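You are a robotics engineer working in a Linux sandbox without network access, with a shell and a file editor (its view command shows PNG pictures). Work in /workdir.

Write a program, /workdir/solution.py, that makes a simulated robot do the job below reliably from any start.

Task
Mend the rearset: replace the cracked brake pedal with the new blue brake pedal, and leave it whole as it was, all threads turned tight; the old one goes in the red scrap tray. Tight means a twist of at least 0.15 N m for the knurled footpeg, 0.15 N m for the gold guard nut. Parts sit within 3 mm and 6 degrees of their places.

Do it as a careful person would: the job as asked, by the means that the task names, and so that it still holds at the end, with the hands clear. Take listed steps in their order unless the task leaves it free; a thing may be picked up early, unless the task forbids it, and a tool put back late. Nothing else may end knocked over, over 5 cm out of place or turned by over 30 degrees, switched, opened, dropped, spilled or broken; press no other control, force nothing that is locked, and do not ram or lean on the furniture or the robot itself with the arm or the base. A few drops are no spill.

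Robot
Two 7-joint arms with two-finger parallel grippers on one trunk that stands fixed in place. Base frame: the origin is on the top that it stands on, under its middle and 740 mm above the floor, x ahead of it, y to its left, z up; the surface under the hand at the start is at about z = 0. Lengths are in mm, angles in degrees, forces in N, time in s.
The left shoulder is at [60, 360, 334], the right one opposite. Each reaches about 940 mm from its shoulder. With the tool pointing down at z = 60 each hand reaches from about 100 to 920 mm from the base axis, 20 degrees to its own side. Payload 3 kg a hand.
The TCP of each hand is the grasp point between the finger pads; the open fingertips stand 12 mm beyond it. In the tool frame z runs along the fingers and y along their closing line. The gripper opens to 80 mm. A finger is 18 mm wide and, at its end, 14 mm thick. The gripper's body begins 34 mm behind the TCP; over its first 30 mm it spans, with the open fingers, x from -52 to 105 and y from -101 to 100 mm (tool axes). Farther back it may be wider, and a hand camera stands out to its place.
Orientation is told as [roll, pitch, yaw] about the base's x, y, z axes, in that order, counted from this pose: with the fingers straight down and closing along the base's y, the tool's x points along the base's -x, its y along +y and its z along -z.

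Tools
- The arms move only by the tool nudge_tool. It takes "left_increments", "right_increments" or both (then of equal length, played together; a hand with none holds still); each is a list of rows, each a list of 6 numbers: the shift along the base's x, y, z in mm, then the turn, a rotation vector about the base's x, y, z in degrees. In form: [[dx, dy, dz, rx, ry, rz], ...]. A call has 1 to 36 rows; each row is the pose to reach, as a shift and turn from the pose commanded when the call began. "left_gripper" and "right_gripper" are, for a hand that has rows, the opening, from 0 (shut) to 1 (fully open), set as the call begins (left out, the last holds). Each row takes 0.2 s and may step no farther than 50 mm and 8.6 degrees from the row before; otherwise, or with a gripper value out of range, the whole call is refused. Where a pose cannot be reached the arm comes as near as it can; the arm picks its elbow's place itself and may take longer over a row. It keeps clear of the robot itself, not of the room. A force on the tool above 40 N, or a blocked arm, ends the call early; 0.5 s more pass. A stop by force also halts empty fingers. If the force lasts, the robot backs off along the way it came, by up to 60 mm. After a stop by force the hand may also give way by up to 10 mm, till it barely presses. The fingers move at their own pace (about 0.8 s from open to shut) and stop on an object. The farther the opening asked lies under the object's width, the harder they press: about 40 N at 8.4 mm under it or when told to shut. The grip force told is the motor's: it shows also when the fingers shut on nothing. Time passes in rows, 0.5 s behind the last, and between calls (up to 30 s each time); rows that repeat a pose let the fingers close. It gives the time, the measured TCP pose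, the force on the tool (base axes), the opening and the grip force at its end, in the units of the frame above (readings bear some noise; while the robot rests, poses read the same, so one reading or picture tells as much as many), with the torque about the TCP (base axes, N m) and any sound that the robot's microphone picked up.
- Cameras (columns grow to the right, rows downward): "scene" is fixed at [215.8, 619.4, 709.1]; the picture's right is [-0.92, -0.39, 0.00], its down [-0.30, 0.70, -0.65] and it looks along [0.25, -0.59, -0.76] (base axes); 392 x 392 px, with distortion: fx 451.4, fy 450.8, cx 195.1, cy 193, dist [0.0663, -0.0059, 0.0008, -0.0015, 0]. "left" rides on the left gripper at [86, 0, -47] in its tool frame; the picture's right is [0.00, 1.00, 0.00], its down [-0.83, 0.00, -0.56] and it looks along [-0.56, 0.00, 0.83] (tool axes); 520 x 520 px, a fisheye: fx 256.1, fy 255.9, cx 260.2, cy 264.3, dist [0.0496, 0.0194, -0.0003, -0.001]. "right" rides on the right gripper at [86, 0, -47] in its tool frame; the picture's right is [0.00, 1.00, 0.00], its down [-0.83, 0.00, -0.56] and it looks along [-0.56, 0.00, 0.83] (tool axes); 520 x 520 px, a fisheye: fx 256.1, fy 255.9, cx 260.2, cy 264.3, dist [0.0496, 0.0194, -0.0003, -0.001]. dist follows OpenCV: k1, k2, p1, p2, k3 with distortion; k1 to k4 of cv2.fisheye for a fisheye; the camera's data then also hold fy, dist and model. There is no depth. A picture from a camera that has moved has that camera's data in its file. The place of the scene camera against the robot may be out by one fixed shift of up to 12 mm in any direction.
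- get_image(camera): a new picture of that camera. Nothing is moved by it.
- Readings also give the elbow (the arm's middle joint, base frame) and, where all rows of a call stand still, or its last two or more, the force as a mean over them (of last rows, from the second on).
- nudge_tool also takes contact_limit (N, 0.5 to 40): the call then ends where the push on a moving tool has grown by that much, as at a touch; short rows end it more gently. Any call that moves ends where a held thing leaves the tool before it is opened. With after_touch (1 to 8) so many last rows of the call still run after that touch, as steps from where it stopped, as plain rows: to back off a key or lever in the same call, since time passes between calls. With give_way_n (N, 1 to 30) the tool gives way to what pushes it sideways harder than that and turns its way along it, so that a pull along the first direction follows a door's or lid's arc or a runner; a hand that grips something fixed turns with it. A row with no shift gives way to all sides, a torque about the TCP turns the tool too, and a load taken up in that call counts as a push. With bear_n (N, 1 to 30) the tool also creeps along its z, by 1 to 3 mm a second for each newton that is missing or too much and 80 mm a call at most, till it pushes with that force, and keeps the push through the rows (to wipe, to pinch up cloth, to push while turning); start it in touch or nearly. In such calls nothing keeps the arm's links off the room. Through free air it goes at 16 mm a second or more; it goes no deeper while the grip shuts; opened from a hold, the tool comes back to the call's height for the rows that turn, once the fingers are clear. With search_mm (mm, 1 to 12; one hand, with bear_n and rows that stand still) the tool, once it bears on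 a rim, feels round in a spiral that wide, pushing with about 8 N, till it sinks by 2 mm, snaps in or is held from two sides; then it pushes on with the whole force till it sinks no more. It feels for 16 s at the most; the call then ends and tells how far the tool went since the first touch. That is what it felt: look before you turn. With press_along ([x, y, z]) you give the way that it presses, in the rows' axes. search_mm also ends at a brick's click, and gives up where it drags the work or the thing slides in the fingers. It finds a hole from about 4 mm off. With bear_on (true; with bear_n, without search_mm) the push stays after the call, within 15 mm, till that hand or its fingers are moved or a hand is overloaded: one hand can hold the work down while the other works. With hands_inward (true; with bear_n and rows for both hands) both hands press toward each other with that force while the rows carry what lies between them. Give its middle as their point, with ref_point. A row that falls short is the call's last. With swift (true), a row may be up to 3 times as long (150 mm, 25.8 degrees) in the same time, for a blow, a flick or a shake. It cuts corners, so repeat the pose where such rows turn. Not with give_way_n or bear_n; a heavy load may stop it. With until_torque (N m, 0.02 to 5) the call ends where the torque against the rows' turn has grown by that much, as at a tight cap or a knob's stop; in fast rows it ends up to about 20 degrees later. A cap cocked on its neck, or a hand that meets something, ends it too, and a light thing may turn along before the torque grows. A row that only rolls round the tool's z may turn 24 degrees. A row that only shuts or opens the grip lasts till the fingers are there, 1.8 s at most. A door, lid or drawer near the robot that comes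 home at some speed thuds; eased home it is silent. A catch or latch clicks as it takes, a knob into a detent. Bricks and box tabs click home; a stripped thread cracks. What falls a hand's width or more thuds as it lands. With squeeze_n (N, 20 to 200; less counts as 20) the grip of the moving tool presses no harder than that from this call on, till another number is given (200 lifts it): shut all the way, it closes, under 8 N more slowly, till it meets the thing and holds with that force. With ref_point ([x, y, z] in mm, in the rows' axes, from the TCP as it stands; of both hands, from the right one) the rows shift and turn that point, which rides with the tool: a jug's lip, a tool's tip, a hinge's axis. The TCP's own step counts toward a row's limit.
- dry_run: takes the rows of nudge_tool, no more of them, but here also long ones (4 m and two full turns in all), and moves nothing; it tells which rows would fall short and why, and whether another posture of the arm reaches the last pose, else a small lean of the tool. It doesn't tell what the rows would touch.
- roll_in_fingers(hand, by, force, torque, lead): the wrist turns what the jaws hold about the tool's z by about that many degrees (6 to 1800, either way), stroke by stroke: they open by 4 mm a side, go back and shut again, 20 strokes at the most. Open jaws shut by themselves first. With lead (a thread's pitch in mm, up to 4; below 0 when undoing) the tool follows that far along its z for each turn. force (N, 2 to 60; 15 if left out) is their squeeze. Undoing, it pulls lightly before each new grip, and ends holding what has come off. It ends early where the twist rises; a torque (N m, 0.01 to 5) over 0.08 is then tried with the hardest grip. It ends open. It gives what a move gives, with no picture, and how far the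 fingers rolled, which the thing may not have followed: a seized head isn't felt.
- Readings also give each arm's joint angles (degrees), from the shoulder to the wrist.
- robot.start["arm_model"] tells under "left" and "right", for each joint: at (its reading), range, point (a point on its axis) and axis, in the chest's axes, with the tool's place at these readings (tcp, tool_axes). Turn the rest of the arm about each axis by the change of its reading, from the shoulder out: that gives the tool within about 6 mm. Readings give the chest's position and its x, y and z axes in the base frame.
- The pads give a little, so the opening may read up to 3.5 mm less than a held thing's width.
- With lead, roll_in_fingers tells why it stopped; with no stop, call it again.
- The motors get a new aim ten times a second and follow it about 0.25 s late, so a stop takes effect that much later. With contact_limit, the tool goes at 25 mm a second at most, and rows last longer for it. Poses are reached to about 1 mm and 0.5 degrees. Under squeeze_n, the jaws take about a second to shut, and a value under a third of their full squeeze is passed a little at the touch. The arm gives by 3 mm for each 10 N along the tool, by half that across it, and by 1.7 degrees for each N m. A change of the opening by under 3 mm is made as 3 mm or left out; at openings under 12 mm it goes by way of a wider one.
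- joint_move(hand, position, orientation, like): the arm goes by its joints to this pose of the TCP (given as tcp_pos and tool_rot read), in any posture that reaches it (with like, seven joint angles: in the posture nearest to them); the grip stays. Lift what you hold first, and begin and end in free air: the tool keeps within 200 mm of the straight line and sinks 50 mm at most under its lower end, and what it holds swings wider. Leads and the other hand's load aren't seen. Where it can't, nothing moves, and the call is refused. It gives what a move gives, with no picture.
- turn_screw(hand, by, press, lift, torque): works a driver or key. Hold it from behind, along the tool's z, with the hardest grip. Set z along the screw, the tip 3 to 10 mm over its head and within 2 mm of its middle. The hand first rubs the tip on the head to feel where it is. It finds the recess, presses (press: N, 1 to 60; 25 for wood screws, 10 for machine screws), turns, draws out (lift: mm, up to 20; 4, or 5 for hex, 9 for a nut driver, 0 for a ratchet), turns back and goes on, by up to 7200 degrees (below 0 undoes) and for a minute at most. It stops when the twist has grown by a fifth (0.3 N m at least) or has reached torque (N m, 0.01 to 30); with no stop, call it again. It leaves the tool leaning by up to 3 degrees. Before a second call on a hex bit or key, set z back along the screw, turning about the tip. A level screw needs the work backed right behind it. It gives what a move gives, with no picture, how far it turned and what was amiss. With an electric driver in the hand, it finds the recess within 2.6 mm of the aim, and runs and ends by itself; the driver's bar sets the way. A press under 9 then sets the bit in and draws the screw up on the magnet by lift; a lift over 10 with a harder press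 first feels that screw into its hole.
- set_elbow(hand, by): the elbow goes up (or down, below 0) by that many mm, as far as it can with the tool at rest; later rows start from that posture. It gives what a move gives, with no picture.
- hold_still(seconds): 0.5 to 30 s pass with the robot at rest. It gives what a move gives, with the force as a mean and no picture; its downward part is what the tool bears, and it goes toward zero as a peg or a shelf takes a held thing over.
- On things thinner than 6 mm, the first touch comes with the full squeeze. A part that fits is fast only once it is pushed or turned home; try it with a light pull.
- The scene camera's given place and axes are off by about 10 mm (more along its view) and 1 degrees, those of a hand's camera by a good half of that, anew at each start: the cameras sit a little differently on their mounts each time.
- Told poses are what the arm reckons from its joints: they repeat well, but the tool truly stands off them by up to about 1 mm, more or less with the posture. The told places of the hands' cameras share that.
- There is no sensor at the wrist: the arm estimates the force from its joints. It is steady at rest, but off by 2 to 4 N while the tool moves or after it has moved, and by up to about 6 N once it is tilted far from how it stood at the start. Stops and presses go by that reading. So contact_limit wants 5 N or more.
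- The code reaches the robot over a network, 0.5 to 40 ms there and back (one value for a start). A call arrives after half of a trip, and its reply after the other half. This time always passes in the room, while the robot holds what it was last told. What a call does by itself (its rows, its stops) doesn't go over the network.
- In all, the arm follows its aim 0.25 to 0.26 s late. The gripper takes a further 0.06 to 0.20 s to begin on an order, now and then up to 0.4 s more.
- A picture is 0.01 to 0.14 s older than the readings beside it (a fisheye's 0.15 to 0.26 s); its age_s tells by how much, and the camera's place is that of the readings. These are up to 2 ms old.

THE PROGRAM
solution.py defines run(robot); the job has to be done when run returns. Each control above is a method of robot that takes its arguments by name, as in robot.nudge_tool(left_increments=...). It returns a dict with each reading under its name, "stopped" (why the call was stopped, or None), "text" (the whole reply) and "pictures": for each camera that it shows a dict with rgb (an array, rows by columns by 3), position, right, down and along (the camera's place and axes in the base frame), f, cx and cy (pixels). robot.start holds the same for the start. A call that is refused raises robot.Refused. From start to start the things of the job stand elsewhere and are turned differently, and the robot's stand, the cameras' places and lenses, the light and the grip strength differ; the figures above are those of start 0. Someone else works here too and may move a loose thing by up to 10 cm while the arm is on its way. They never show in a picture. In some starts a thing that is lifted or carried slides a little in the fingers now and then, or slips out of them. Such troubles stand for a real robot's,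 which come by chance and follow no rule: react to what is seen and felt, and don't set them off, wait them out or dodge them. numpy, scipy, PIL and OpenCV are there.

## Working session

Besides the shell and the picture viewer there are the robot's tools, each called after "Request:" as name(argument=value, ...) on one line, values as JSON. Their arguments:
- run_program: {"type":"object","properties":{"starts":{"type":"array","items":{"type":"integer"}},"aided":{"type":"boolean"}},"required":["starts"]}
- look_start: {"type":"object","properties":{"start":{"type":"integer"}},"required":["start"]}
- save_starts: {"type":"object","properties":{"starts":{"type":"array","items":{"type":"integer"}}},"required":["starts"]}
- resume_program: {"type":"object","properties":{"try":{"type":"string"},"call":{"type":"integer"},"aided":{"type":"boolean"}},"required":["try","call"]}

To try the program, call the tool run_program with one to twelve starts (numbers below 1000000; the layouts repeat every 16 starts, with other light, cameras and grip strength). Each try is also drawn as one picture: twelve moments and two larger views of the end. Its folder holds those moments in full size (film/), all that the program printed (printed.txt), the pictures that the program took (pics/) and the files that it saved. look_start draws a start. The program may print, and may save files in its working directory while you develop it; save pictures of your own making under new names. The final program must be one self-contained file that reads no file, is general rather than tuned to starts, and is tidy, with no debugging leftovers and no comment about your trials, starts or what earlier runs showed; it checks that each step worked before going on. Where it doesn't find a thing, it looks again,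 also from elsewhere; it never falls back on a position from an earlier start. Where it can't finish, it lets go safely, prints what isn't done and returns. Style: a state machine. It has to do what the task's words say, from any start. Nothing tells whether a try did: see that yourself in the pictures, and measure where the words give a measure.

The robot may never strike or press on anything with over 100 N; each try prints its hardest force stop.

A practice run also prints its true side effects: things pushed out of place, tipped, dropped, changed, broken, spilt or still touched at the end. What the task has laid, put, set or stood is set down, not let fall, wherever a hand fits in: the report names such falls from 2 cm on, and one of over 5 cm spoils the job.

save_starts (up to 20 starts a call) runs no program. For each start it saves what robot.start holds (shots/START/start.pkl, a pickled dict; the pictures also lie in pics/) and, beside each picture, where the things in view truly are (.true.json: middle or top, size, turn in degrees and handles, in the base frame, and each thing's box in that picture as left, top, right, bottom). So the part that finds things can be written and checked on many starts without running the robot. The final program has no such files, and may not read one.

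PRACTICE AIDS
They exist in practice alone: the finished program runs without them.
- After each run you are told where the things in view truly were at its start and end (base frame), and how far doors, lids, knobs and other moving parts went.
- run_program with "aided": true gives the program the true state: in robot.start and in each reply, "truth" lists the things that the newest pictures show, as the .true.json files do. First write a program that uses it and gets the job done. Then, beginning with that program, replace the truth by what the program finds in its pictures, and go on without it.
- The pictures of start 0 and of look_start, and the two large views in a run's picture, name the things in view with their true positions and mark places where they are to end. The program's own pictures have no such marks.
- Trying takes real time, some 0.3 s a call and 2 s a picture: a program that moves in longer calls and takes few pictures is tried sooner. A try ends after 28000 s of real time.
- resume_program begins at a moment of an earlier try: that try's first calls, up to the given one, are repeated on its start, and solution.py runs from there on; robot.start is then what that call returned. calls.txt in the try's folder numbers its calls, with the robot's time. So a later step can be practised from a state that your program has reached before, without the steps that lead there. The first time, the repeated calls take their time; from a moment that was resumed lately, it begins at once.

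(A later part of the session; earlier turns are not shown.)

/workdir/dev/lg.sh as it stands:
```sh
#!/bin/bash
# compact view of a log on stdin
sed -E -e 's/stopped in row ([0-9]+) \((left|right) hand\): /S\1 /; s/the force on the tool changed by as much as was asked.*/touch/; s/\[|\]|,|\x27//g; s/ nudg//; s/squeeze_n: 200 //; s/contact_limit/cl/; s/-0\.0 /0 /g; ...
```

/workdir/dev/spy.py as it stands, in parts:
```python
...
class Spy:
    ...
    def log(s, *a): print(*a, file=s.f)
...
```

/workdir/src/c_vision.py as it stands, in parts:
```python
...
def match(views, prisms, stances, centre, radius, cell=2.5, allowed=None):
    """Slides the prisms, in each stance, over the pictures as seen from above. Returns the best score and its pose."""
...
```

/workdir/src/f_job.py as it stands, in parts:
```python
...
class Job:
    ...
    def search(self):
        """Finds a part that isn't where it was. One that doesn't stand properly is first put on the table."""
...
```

Request:
run_program(starts=[9,26,1,12,7,15,2,3,4,5,8,14], aided=true)

```text
start 9: the program ran to its end; ended at 7618 s after 1937 calls; force stops 1, the hardest at 43 N; side effects: none; picture: runs/016_start9/film.png
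truly, at the start (base frame, mm): blue brake pedal middle [258.0, -330.0, 23.0], turned 71.0 degrees; heel guard middle [214.0, -89.0, 64.0], turned -102.0 degrees; knurled footpeg middle [176.0, -133.0, 87.0], turned -102.0 degrees; gold guard nut middle [237.0, -70.0, 66.0], turned -102.0 degrees; gold guard nut middle [232.0, -120.0, 66.0], turned -102.0 degrees; cracked brake pedal middle [164.0, -170.0, 53.0], turned -102.0 degrees; red scrap tray top [285.0, 90.0, 4.0], turned -102.0 degrees; awning silicone spray can middle [464.0, -684.0, 107.0], turned -102.0 degrees; awning copper paste tin middle [345.0, -664.0, 34.0], turned -102.0 degrees; steel drip pan middle [292.0, -648.0, 10.0], turned -102.0 degrees; rearset leaflet middle [503.0, -305.0, 133.0], turned -98.0 degrees; red scrap tray middle [285.0, 90.0, 15.0], turned -102.0 degrees; awning degreaser can middle [662.0, 255.0, 107.0], turned -102.0 degrees
truly, at the end (base frame, mm): blue brake pedal middle [164.0, -170.0, 52.0], turned -102.0 degrees; heel guard middle [215.0, -88.0, 64.0], turned -102.0 degrees; knurled footpeg middle [340.0, -91.0, 40.0], turned -169.0 degrees; gold guard nut middle [237.0, -70.0, 66.0], turned 9.0 degrees; gold guard nut middle [232.0, -120.0, 67.0], turned -27.0 degrees; cracked brake pedal middle [286.0, 88.0, 27.0], turned 170.0 degrees; red scrap tray top [285.0, 90.0, 4.0], turned -102.0 degrees; awning silicone spray can middle [464.0, -684.0, 107.0], turned -102.0 degrees; awning copper paste tin middle [345.0, -664.0, 34.0], turned -102.0 degrees; steel drip pan middle [292.0, -648.0, 10.0], turned -102.0 degrees
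unscrew: the footpeg doesn't come off: the force on the tool passed its limit at 43 N (the readings are from after the stop); the commanded pose is now the measured one
mount: the blue pedal doesn't go over its stud
mount: the blue pedal doesn't go over its stud
tighten: the guard nut 2 is not tight after 10.4 turns: it turns on and on
tighten: the guard nut 2 is not tight after 10.4 turns: it turns on and on
tighten: the guard nut 2 is not tight after 10.4 turns: it turns on and on
tighten: the guard nut 2 is not tight after 10.4 turns: it turns on and on
mount: the guard nut 2 doesn't go over its stud
tighten: the guard nut 1 is not tight after 10.4 turns: it turns on and on
tighten: the guard nut 1 is not tight after 10.4 turns: it turns on and on
tighten: the guard nut 1 is not tight after 10.4 turns: it turns on and on
tighten: the guard nut 1 is not tight after 10.4 turns: it turns on and on
tighten: the guard nut 1 is not tight after 10.4 turns: it turns on and on
tighten: the guard nut 1 is not tight after 10.4 turns: it turns on and on
tighten: the guard nut 1 is not tight after 10.4 turns: it turns on and on
tighten: the guard nut 1 is not tight after 10.4 turns: it turns on and on
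tighten: the guard nut 1 is not tight after 10.4 turns: it turns on and on
tighten: the guard nut 1 is not tight after 10.4 turns: it turns on and on
tighten: the guard nut 1 is not tight after 10.4 turns: it turns on and on
Not done: guard nut 1 to the table, guard nut 1 to the jig, footpeg to the jig
sim 7618 real 11928 calls 1937

start 26: the program ran to its end; ended at 1241 s after 441 calls; force stops 0; side effects: none; picture: runs/016_start26/film.png
truly, at the start (base frame, mm): blue brake pedal middle [332.0, -225.0, 23.0], turned 96.0 degrees; heel guard middle [265.0, 115.0, 64.0], turned -92.0 degrees; knurled footpeg middle [235.0, 65.0, 87.0], turned -92.0 degrees; gold guard nut middle [284.0, 137.0, 66.0], turned -92.0 degrees; gold guard nut middle [288.0, 87.0, 66.0], turned -92.0 degrees; cracked brake pedal middle [229.0, 27.0, 53.0], turned -92.0 degrees; red scrap tray top [305.0, 302.0, 4.0], turned -92.0 degrees; rearset leaflet middle [577.0, -32.0, 133.0], turned -97.0 degrees; awning degreaser can middle [649.0, 528.0, 107.0], turned -92.0 degrees; steel drip pan middle [474.0, 536.0, 10.0], turned -92.0 degrees; red scrap tray middle [305.0, 302.0, 15.0], turned -92.0 degrees; awning silicone spray can middle [610.0, -431.0, 107.0], turned -92.0 degrees
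truly, at the end (base frame, mm): blue brake pedal middle [229.0, 27.0, 53.0], turned -93.0 degrees; heel guard middle [265.0, 114.0, 64.0], turned -92.0 degrees; knurled footpeg middle [235.0, 65.0, 87.0], turned -131.0 degrees; gold guard nut middle [284.0, 137.0, 66.0], turned -41.0 degrees; gold guard nut middle [288.0, 87.0, 66.0], turned -31.0 degrees; cracked brake pedal middle [305.0, 302.0, 27.0], turned 178.0 degrees; red scrap tray top [305.0, 302.0, 4.0], turned -92.0 degrees; awning degreaser can middle [649.0, 528.0, 107.0], turned -92.0 degrees; awning silicone spray can middle [610.0, -431.0, 107.0], turned -92.0 degrees; steel drip pan middle [474.0, 536.0, 10.0], turned -92.0 degrees; awning copper paste tin middle [490.0, -431.0, 34.0], turned -92.0 degrees
sim 1241 real 1958 calls 441

start 1: the program ran to its end; ended at 1386 s after 533 calls; force stops 0; side effects: none; picture: runs/016_start1/film.png
truly, at the start (base frame, mm): blue brake pedal middle [152.0, -222.0, 23.0], turned 4.0 degrees; heel guard middle [262.0, 86.0, 64.0], turned -98.0 degrees; knurled footpeg middle [228.0, 39.0, 87.0], turned -98.0 degrees; gold guard nut middle [284.0, 106.0, 66.0], turned -98.0 degrees; gold guard nut middle [283.0, 56.0, 66.0], turned -98.0 degrees; cracked brake pedal middle [219.0, 1.0, 53.0], turned -98.0 degrees; red scrap tray top [320.0, 269.0, 4.0], turned -98.0 degrees; awning degreaser can middle [685.0, 461.0, 107.0], turned -98.0 degrees; steel drip pan middle [511.0, 485.0, 10.0], turned -98.0 degrees; rearset leaflet middle [584.0, 71.0, 133.0], turned -96.0 degrees; awning silicone spray can middle [555.0, -490.0, 107.0], turned -98.0 degrees; red scrap tray middle [320.0, 269.0, 15.0], turned -98.0 degrees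; awning copper paste tin middle [435.0, -479.0, 34.0], turned -98.0 degrees
truly, at the end (base frame, mm): blue brake pedal middle [219.0, 1.0, 53.0], turned -98.0 degrees; heel guard middle [263.0, 86.0, 64.0], turned -98.0 degrees; knurled footpeg middle [228.0, 39.0, 87.0], turned 2.0 degrees; gold guard nut middle [284.0, 106.0, 66.0], turned -45.0 degrees; gold guard nut middle [283.0, 56.0, 66.0], turned -31.0 degrees; cracked brake pedal middle [320.0, 268.0, 27.0], turned 174.0 degrees; red scrap tray top [320.0, 269.0, 4.0], turned -98.0 degrees; awning silicone spray can middle [555.0, -490.0, 107.0], turned -98.0 degrees; awning copper paste tin middle [435.0, -479.0, 34.0], turned -98.0 degrees; awning degreaser can middle [685.0, 461.0, 107.0], turned -98.0 degrees
mount: the guard nut 2 doesn't go over its stud
mount: the guard nut 1 doesn't go over its stud
sim 1386 real 2181 calls 533

start 12: the program ran to its end; ended at 1308 s after 493 calls; force stops 0; side effects: none; picture: runs/016_start12/film.png
truly, at the start (base frame, mm): blue brake pedal middle [247.0, -279.0, 23.0], turned -29.0 degrees; heel guard middle [272.0, 55.0, 64.0], turned -94.0 degrees; knurled footpeg middle [240.0, 6.0, 87.0], turned -94.0 degrees; gold guard nut middle [292.0, 76.0, 66.0], turned -94.0 degrees; gold guard nut middle [294.0, 26.0, 66.0], turned -94.0 degrees; cracked brake pedal middle [233.0, -32.0, 53.0], turned -94.0 degrees; red scrap tray top [318.0, 241.0, 4.0], turned -94.0 degrees; rearset leaflet middle [562.0, -144.0, 133.0], turned -84.0 degrees; awning silicone spray can middle [598.0, -502.0, 107.0], turned -94.0 degrees; awning copper paste tin middle [478.0, -498.0, 34.0], turned -94.0 degrees; awning degreaser can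 middle [670.0, 455.0, 107.0], turned -94.0 degrees; steel drip pan middle [424.0, -489.0, 10.0], turned -94.0 degrees; red scrap tray middle [318.0, 241.0, 15.0], turned -94.0 degrees; steel drip pan middle [496.0, 468.0, 10.0], turned -94.0 degrees
truly, at the end (base frame, mm): blue brake pedal middle [233.0, -32.0, 53.0], turned -94.0 degrees; heel guard middle [272.0, 55.0, 64.0], turned -94.0 degrees; knurled footpeg middle [240.0, 6.0, 87.0], turned 179.0 degrees; gold guard nut middle [292.0, 76.0, 66.0], turned 149.0 degrees; gold guard nut middle [294.0, 26.0, 66.0], turned -35.0 degrees; cracked brake pedal middle [318.0, 243.0, 27.0], turned -3.0 degrees; red scrap tray top [318.0, 241.0, 4.0], turned -94.0 degrees; awning silicone spray can middle [598.0, -502.0, 107.0], turned -94.0 degrees; awning copper paste tin middle [478.0, -498.0, 34.0], turned -94.0 degrees; awning degreaser can middle [670.0, 455.0, 107.0], turned -94.0 degrees; steel drip pan middle [424.0, -489.0, 10.0], turned -94.0 degrees
sight: the left arm can't reach its aim
sight: the left arm can't reach its aim
sight: the left arm can't reach its aim
sight: the left arm can't reach its aim
sight: the left arm can't reach its aim
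sim 1308 real 2043 calls 493

start 7: the program ran to its end; ended at 283 s after 176 calls; force stops 0; side effects: none; picture: runs/016_start7/film.png
truly, at the start (base frame, mm): blue brake pedal middle [348.0, -87.0, 23.0], turned 64.0 degrees; heel guard middle [210.0, 42.0, 64.0], turned -96.0 degrees; knurled footpeg middle [178.0, -6.0, 87.0], turned -96.0 degrees; gold guard nut middle [231.0, 63.0, 66.0], turned -96.0 degrees; gold guard nut middle [232.0, 13.0, 66.0], turned -96.0 degrees; cracked brake pedal middle [169.0, -43.0, 53.0], turned -96.0 degrees; red scrap tray top [263.0, 227.0, 4.0], turned -96.0 degrees; rearset leaflet middle [531.0, -67.0, 133.0], turned -99.0 degrees; awning degreaser can middle [621.0, 430.0, 107.0], turned -96.0 degrees; steel drip pan middle [447.0, 449.0, 10.0], turned -96.0 degrees; awning silicone spray can middle [520.0, -524.0, 107.0], turned -96.0 degrees; red scrap tray middle [263.0, 227.0, 15.0], turned -96.0 degrees
truly, at the end (base frame, mm): blue brake pedal middle [348.0, -87.0, 23.0], turned 64.0 degrees; heel guard middle [210.0, 42.0, 64.0], turned -96.0 degrees; knurled footpeg middle [181.0, -170.0, 40.0], turned -47.0 degrees; gold guard nut middle [232.0, 13.0, 66.0], turned -96.0 degrees; cracked brake pedal middle [169.0, -43.0, 53.0], turned -96.0 degrees; awning silicone spray can middle [520.0, -524.0, 107.0], turned -96.0 degrees; rearset leaflet middle [531.0, -67.0, 133.0], turned -99.0 degrees; steel drip pan middle [346.0, -506.0, 10.0], turned -96.0 degrees; awning copper paste tin middle [400.0, -517.0, 34.0], turned -96.0 degrees
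can't reach its aim
recover: the left arm can't reach its aim
recover: the left arm can't reach its aim
recover: the left arm can't reach its aim
recover: the left arm can't reach its aim
recover: the left arm can't reach its aim
recover: the left arm can't reach its aim
recover: the left arm can't reach its aim
recover: the left arm can't reach its aim
recover: the left arm can't reach its aim
recover: the left arm can't reach its aim
recover: the left arm can't reach its aim
recover: the left arm can't reach its aim
recover: the left arm can't reach its aim
recover: the left arm can't reach its aim
recover: the left arm can't reach its aim
recover: the left arm can't reach its aim
recover: the left arm can't reach its aim
recover: the left arm can't reach its aim
recover: the left arm can't reach its aim
recover: the left arm can't reach its aim
recover: the left arm can't reach its aim
recover: the left arm can't reach its aim
recover: the left arm can't reach its aim
recover: the left arm can't reach its aim
recover: the left arm can't reach its aim
recover: the left arm can't reach its aim
recover: the left arm can't reach its aim
recover: the left arm can't reach its aim
recover: the left arm can't reach its aim
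recover: the left arm can't reach its aim
recover: the left arm can't reach its aim
recover: the left arm can't reach its aim
recover: the left arm can't reach its aim
recover: the left arm can't reach its aim
recover: the left arm can't reach its aim
recover: the left arm can't reach its aim
recover: the left arm can't reach its aim
recover: the left arm can't reach its aim
recover: the left arm can't reach its aim
recover: the left arm can't reach its aim
recover: the left arm can't reach its aim
recover: the left arm can't reach its aim
recover: the left arm can't reach its aim
recover: the left arm can't reach its aim
recover: the left arm can't reach its aim
recover: the left arm can't reach its aim
recover: the left arm can't reach its aim
recover: the left arm can't reach its aim
recover: the left arm can't reach its aim
recover: the left arm can't reach its aim
recover: the left arm can't reach its aim
recover: the left arm can't reach its aim
recover: the left arm can't reach its aim
Not done: guard nut 1 to the table, guard nut 2 to the table, heel guard to the table, cracked pedal to the tray, blue pedal to the jig, heel guard to the jig, guard nut 2 to the jig, guard nut 1 to the jig, footpeg to the jig
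sim 283 real 415 calls 176

start 15: the program ran to its end; ended at 1801 s after 533 calls; force stops 0; side effects: none; picture: runs/016_start15/film.png
truly, at the start (base frame, mm): blue brake pedal middle [215.0, -221.0, 23.0], turned -88.0 degrees; heel guard middle [229.0, 93.0, 64.0], turned -90.0 degrees; knurled footpeg middle [202.0, 42.0, 87.0], turned -90.0 degrees; gold guard nut middle [248.0, 116.0, 66.0], turned -90.0 degrees; gold guard nut middle [254.0, 66.0, 66.0], turned -90.0 degrees; cracked brake pedal middle [198.0, 4.0, 53.0], turned -90.0 degrees; red scrap tray top [261.0, 282.0, 4.0], turned -90.0 degrees; awning silicone spray can middle [599.0, -436.0, 107.0], turned -90.0 degrees; awning degreaser can middle [595.0, 524.0, 107.0], turned -90.0 degrees; steel drip pan middle [420.0, 523.0, 10.0], turned -90.0 degrees; awning copper paste tin middle [479.0, -442.0, 34.0], turned -90.0 degrees; steel drip pan middle [424.0, -437.0, 10.0], turned -90.0 degrees; red scrap tray middle [261.0, 282.0, 15.0], turned -90.0 degrees; rearset leaflet middle [539.0, -3.0, 133.0], turned -78.0 degrees
truly, at the end (base frame, mm): blue brake pedal middle [197.0, 4.0, 53.0], turned -90.0 degrees; heel guard middle [229.0, 93.0, 64.0], turned -89.0 degrees; knurled footpeg middle [202.0, 42.0, 87.0], turned -116.0 degrees; gold guard nut middle [248.0, 116.0, 66.0], turned -7.0 degrees; gold guard nut middle [254.0, 66.0, 67.0], turned -160.0 degrees; cracked brake pedal middle [261.0, 281.0, 27.0], turned -179.0 degrees; red scrap tray top [261.0, 282.0, 4.0], turned -90.0 degrees; awning degreaser can middle [595.0, 524.0, 107.0], turned -90.0 degrees; awning silicone spray can middle [599.0, -436.0, 107.0], turned -90.0 degrees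; awning copper paste tin middle [479.0, -442.0, 34.0], turned -90.0 degrees; steel drip pan middle [420.0, 523.0, 10.0], turned -90.0 degrees
tighten: the guard nut 1 is not tight after 10.4 turns: it turns on and on
sim 1800 real 2875 calls 533

start 2: the program ran to its end; ended at 1268 s after 451 calls; force stops 0; side effects: none; picture: runs/016_start2/film.png
truly, at the start (base frame, mm): blue brake pedal middle [314.0, -302.0, 23.0], turned 114.0 degrees; heel guard middle [286.0, 1.0, 64.0], turned -85.0 degrees; knurled footpeg middle [263.0, -52.0, 87.0], turned -85.0 degrees; gold guard nut middle [302.0, 26.0, 66.0], turned -85.0 degrees; gold guard nut middle [313.0, -23.0, 66.0], turned -85.0 degrees; cracked brake pedal middle [262.0, -91.0, 53.0], turned -85.0 degrees; red scrap tray top [301.0, 193.0, 4.0], turned -85.0 degrees; awning silicone spray can middle [700.0, -494.0, 107.0], turned -85.0 degrees; rearset leaflet middle [606.0, 44.0, 133.0], turned -76.0 degrees; awning degreaser can middle [613.0, 462.0, 107.0], turned -85.0 degrees; awning copper paste tin middle [581.0, -510.0, 34.0], turned -85.0 degrees; steel drip pan middle [526.0, -510.0, 10.0], turned -85.0 degrees
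truly, at the end (base frame, mm): blue brake pedal middle [262.0, -91.0, 53.0], turned -85.0 degrees; heel guard middle [286.0, 2.0, 64.0], turned -85.0 degrees; knurled footpeg middle [263.0, -52.0, 87.0], turned -125.0 degrees; gold guard nut middle [302.0, 26.0, 66.0], turned -39.0 degrees; gold guard nut middle [313.0, -23.0, 66.0], turned -28.0 degrees; cracked brake pedal middle [302.0, 193.0, 27.0], turned 6.0 degrees; red scrap tray top [301.0, 193.0, 4.0], turned -85.0 degrees; awning degreaser can middle [613.0, 462.0, 107.0], turned -85.0 degrees; awning copper paste tin middle [581.0, -510.0, 34.0], turned -85.0 degrees; awning silicone spray can middle [700.0, -494.0, 107.0], turned -85.0 degrees; steel drip pan middle [526.0, -510.0, 10.0], turned -85.0 degrees
plan: the left arm can't reach its aim
recover: the left arm can't reach its aim
recover: the left arm can't reach its aim
recover: the left arm can't reach its aim
recover: the left arm can't reach its aim
recover: the left arm can't reach its aim
recover: the left arm can't reach its aim
recover: the left arm can't reach its aim
recover: the left arm can't reach its aim
recover: the left arm falls short of its aim
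sim 1268 real 1897 calls 451

start 3: the program ran to its end; ended at 1378 s after 551 calls; force stops 0; side effects: none; picture: runs/016_start3/film.png
truly, at the start (base frame, mm): blue brake pedal middle [338.0, -277.0, 23.0], turned -127.0 degrees; heel guard middle [267.0, -5.0, 64.0], turned -91.0 degrees; knurled footpeg middle [239.0, -56.0, 87.0], turned -91.0 degrees; gold guard nut middle [286.0, 17.0, 66.0], turned -91.0 degrees; gold guard nut middle [291.0, -33.0, 66.0], turned -91.0 degrees; cracked brake pedal middle [234.0, -94.0, 53.0], turned -91.0 degrees; red scrap tray top [302.0, 183.0, 4.0], turned -91.0 degrees; rearset leaflet middle [548.0, 3.0, 133.0], turned -87.0 degrees; awning silicone spray can middle [627.0, -542.0, 107.0], turned -91.0 degrees; awning copper paste tin middle [507.0, -545.0, 34.0], turned -91.0 degrees; awning degreaser can middle [641.0, 418.0, 107.0], turned -91.0 degrees; steel drip pan middle [452.0, -539.0, 10.0], turned -91.0 degrees
truly, at the end (base frame, mm): blue brake pedal middle [234.0, -94.0, 53.0], turned -91.0 degrees; heel guard middle [267.0, -4.0, 64.0], turned -91.0 degrees; knurled footpeg middle [239.0, -56.0, 87.0], turned 10.0 degrees; gold guard nut middle [286.0, 17.0, 66.0], turned -28.0 degrees; gold guard nut middle [291.0, -33.0, 66.0], turned 161.0 degrees; awning silicone spray can middle [627.0, -542.0, 107.0], turned -91.0 degrees; awning copper paste tin middle [507.0, -545.0, 34.0], turned -91.0 degrees; steel drip pan middle [452.0, -539.0, 10.0], turned -91.0 degrees
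lay: the heel guard doesn't come down on the table
grasp: the fingers met something above the heel guard
grasp: the fingers met something above the heel guard
grasp: the fingers met something above the heel guard
mount: the heel guard doesn't go over its stud
sight: the left arm can't reach its aim
sim 1378 real 2132 calls 551

start 4: the program ran to its end; ended at 2639 s after 716 calls; force stops 0; side effects: none; picture: runs/016_start4/film.png
truly, at the start (base frame, mm): blue brake pedal middle [417.0, -222.0, 23.0], turned -100.0 degrees; heel guard middle [270.0, -49.0, 64.0], turned -81.0 degrees; knurled footpeg middle [252.0, -103.0, 87.0], turned -81.0 degrees; gold guard nut middle [285.0, -23.0, 66.0], turned -81.0 degrees; gold guard nut middle [299.0, -71.0, 66.0], turned -81.0 degrees; cracked brake pedal middle [254.0, -142.0, 53.0], turned -81.0 degrees; red scrap tray top [271.0, 143.0, 4.0], turned -81.0 degrees; awning copper paste tin middle [603.0, -536.0, 34.0], turned -81.0 degrees; awning silicone spray can middle [720.0, -512.0, 107.0], turned -81.0 degrees; steel drip pan middle [548.0, -541.0, 10.0], turned -81.0 degrees; awning degreaser can middle [562.0, 435.0, 107.0], turned -81.0 degrees; rearset leaflet middle [613.0, -118.0, 133.0], turned -78.0 degrees
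truly, at the end (base frame, mm): blue brake pedal middle [253.0, -142.0, 53.0], turned -81.0 degrees; heel guard middle [270.0, -48.0, 64.0], turned -81.0 degrees; knurled footpeg middle [252.0, -103.0, 87.0], turned -121.0 degrees; gold guard nut middle [285.0, -23.0, 66.0], turned -29.0 degrees; gold guard nut middle [299.0, -71.0, 67.0], turned 72.0 degrees; cracked brake pedal middle [275.0, 128.0, 27.0], turned -170.0 degrees; red scrap tray top [271.0, 143.0, 4.0], turned -81.0 degrees; awning degreaser can middle [562.0, 435.0, 107.0], turned -81.0 degrees; awning copper paste tin middle [603.0, -536.0, 34.0], turned -81.0 degrees; awning silicone spray can middle [720.0, -512.0, 107.0], turned -81.0 degrees; steel drip pan middle [548.0, -541.0, 10.0], turned -81.0 degrees
tighten: the guard nut 2 is not tight after 10.4 turns: it turns on and on
tighten: the guard nut 2 is not tight after 10.4 turns: it turns on and on
tighten: the guard nut 2 is not tight after 10.4 turns: it turns on and on
sim 2638 real 4066 calls 716

start 5: the program ran to its end; ended at 4604 s after 1308 calls; force stops 0; side effects: none; picture: runs/016_start5/film.png
truly, at the start (base frame, mm): blue brake pedal middle [359.0, -304.0, 23.0], turned 156.0 degrees; heel guard middle [252.0, 73.0, 64.0], turned -92.0 degrees; knurled footpeg middle [222.0, 23.0, 87.0], turned -92.0 degrees; gold guard nut middle [271.0, 95.0, 66.0], turned -92.0 degrees; gold guard nut middle [275.0, 45.0, 66.0], turned -92.0 degrees; cracked brake pedal middle [217.0, -15.0, 53.0], turned -92.0 degrees; red scrap tray top [291.0, 261.0, 4.0], turned -92.0 degrees; rearset leaflet middle [563.0, 24.0, 133.0], turned -104.0 degrees; awning degreaser can middle [635.0, 488.0, 107.0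], turned -92.0 degrees; awning silicone spray can middle [599.0, -472.0, 107.0], turned -92.0 degrees; red scrap tray middle [291.0, 261.0, 15.0], turned -92.0 degrees
truly, at the end (base frame, mm): blue brake pedal middle [216.0, -15.0, 53.0], turned -92.0 degrees; heel guard middle [252.0, 74.0, 64.0], turned -92.0 degrees; knurled footpeg middle [222.0, 23.0, 87.0], turned 8.0 degrees; gold guard nut middle [271.0, 95.0, 66.0], turned -41.0 degrees; gold guard nut middle [275.0, 45.0, 66.0], turned -60.0 degrees; cracked brake pedal middle [292.0, 261.0, 27.0], turned 178.0 degrees; red scrap tray top [291.0, 261.0, 4.0], turned -92.0 degrees; awning silicone spray can middle [599.0, -472.0, 107.0], turned -92.0 degrees; awning copper paste tin middle [479.0, -472.0, 34.0], turned -92.0 degrees; steel drip pan middle [460.0, 494.0, 10.0], turned -92.0 degrees
mount: the blue pedal doesn't go over its stud
mount: the heel guard doesn't go over its stud
tighten: the guard nut 2 is not tight after 10.4 turns: it turns on and on
tighten: the guard nut 2 is not tight after 10.4 turns: it turns on and on
grasp: the jaws shut to 0.0 mm on the guard nut 2
tighten: the guard nut 2 is not tight after 10.4 turns: it turns on and on
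carry: the right arm was stopped: stopped in row 17 (right hand): the held thing left the tool; the commanded pose is now the measured one
tighten: the guard nut 2 is not tight after 10.4 turns: it turns on and on
tighten: the guard nut 2 is not tight after 10.4 turns: it turns on and on
tighten: the guard nut 2 is not tight after 10.4 turns: it turns on and on
sim 4604 real 7242 calls 1308

start 8: the program ran to its end; ended at 1233 s after 417 calls; force stops 0; side effects: none; picture: runs/016_start8/film.png
truly, at the start (base frame, mm): blue brake pedal middle [402.0, -293.0, 23.0], turned 145.0 degrees; heel guard middle [279.0, -35.0, 64.0], turned -85.0 degrees; knurled footpeg middle [256.0, -89.0, 87.0], turned -85.0 degrees; gold guard nut middle [295.0, -11.0, 66.0], turned -85.0 degrees; gold guard nut middle [305.0, -60.0, 66.0], turned -85.0 degrees; cracked brake pedal middle [255.0, -127.0, 53.0], turned -85.0 degrees; red scrap tray top [293.0, 156.0, 4.0], turned -85.0 degrees; rearset leaflet middle [615.0, -43.0, 133.0], turned -84.0 degrees; awning silicone spray can middle [694.0, -530.0, 107.0], turned -85.0 degrees; awning copper paste tin middle [575.0, -546.0, 34.0], turned -85.0 degrees; awning degreaser can middle [604.0, 426.0, 107.0], turned -85.0 degrees; steel drip pan middle [520.0, -546.0, 10.0], turned -85.0 degrees; red scrap tray middle [293.0, 156.0, 15.0], turned -85.0 degrees
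truly, at the end (base frame, mm): blue brake pedal middle [255.0, -127.0, 53.0], turned -85.0 degrees; heel guard middle [279.0, -35.0, 64.0], turned -84.0 degrees; knurled footpeg middle [256.0, -89.0, 87.0], turned 13.0 degrees; gold guard nut middle [295.0, -11.0, 66.0], turned -31.0 degrees; gold guard nut middle [305.0, -60.0, 67.0], turned -29.0 degrees; cracked brake pedal middle [296.0, 141.0, 27.0], turned -174.0 degrees; red scrap tray top [293.0, 156.0, 4.0], turned -85.0 degrees; awning silicone spray can middle [694.0, -530.0, 107.0], turned -85.0 degrees; awning copper paste tin middle [575.0, -546.0, 34.0], turned -85.0 degrees; steel drip pan middle [520.0, -546.0, 10.0], turned -85.0 degrees
sim 1233 real 1904 calls 417

start 14: the program ran to its end; ended at 1261 s after 429 calls; force stops 0; side effects: none; picture: runs/016_start14/film.png
truly, at the start (base frame, mm): blue brake pedal middle [296.0, -258.0, 23.0], turned -141.0 degrees; heel guard middle [254.0, 45.0, 64.0], turned -100.0 degrees; knurled footpeg middle [218.0, 0.0, 87.0], turned -100.0 degrees; gold guard nut middle [276.0, 65.0, 66.0], turned -100.0 degrees; gold guard nut middle [273.0, 14.0, 66.0], turned -100.0 degrees; cracked brake pedal middle [207.0, -38.0, 53.0], turned -100.0 degrees; red scrap tray top [318.0, 226.0, 4.0], turned -100.0 degrees; rearset leaflet middle [552.0, -76.0, 133.0], turned -90.0 degrees; awning degreaser can middle [690.0, 404.0, 107.0], turned -100.0 degrees; steel drip pan middle [517.0, 435.0, 10.0], turned -100.0 degrees; awning silicone spray can middle [524.0, -541.0, 107.0], turned -100.0 degrees; red scrap tray middle [318.0, 226.0, 15.0], turned -100.0 degrees; awning copper paste tin middle [405.0, -526.0, 34.0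], turned -100.0 degrees; steel drip pan middle [352.0, -511.0, 10.0], turned -100.0 degrees
truly, at the end (base frame, mm): blue brake pedal middle [207.0, -38.0, 53.0], turned -100.0 degrees; heel guard middle [254.0, 45.0, 64.0], turned -100.0 degrees; knurled footpeg middle [218.0, 0.0, 87.0], turned 46.0 degrees; gold guard nut middle [276.0, 65.0, 66.0], turned 150.0 degrees; gold guard nut middle [273.0, 14.0, 66.0], turned -34.0 degrees; cracked brake pedal middle [318.0, 226.0, 27.0], turned -10.0 degrees; red scrap tray top [318.0, 226.0, 4.0], turned -100.0 degrees; awning silicone spray can middle [524.0, -541.0, 107.0], turned -100.0 degrees; awning copper paste tin middle [405.0, -526.0, 34.0], turned -100.0 degrees; steel drip pan middle [352.0, -511.0, 10.0], turned -100.0 degrees
verify: there is no clear way
sim 1261 real 1940 calls 429
```

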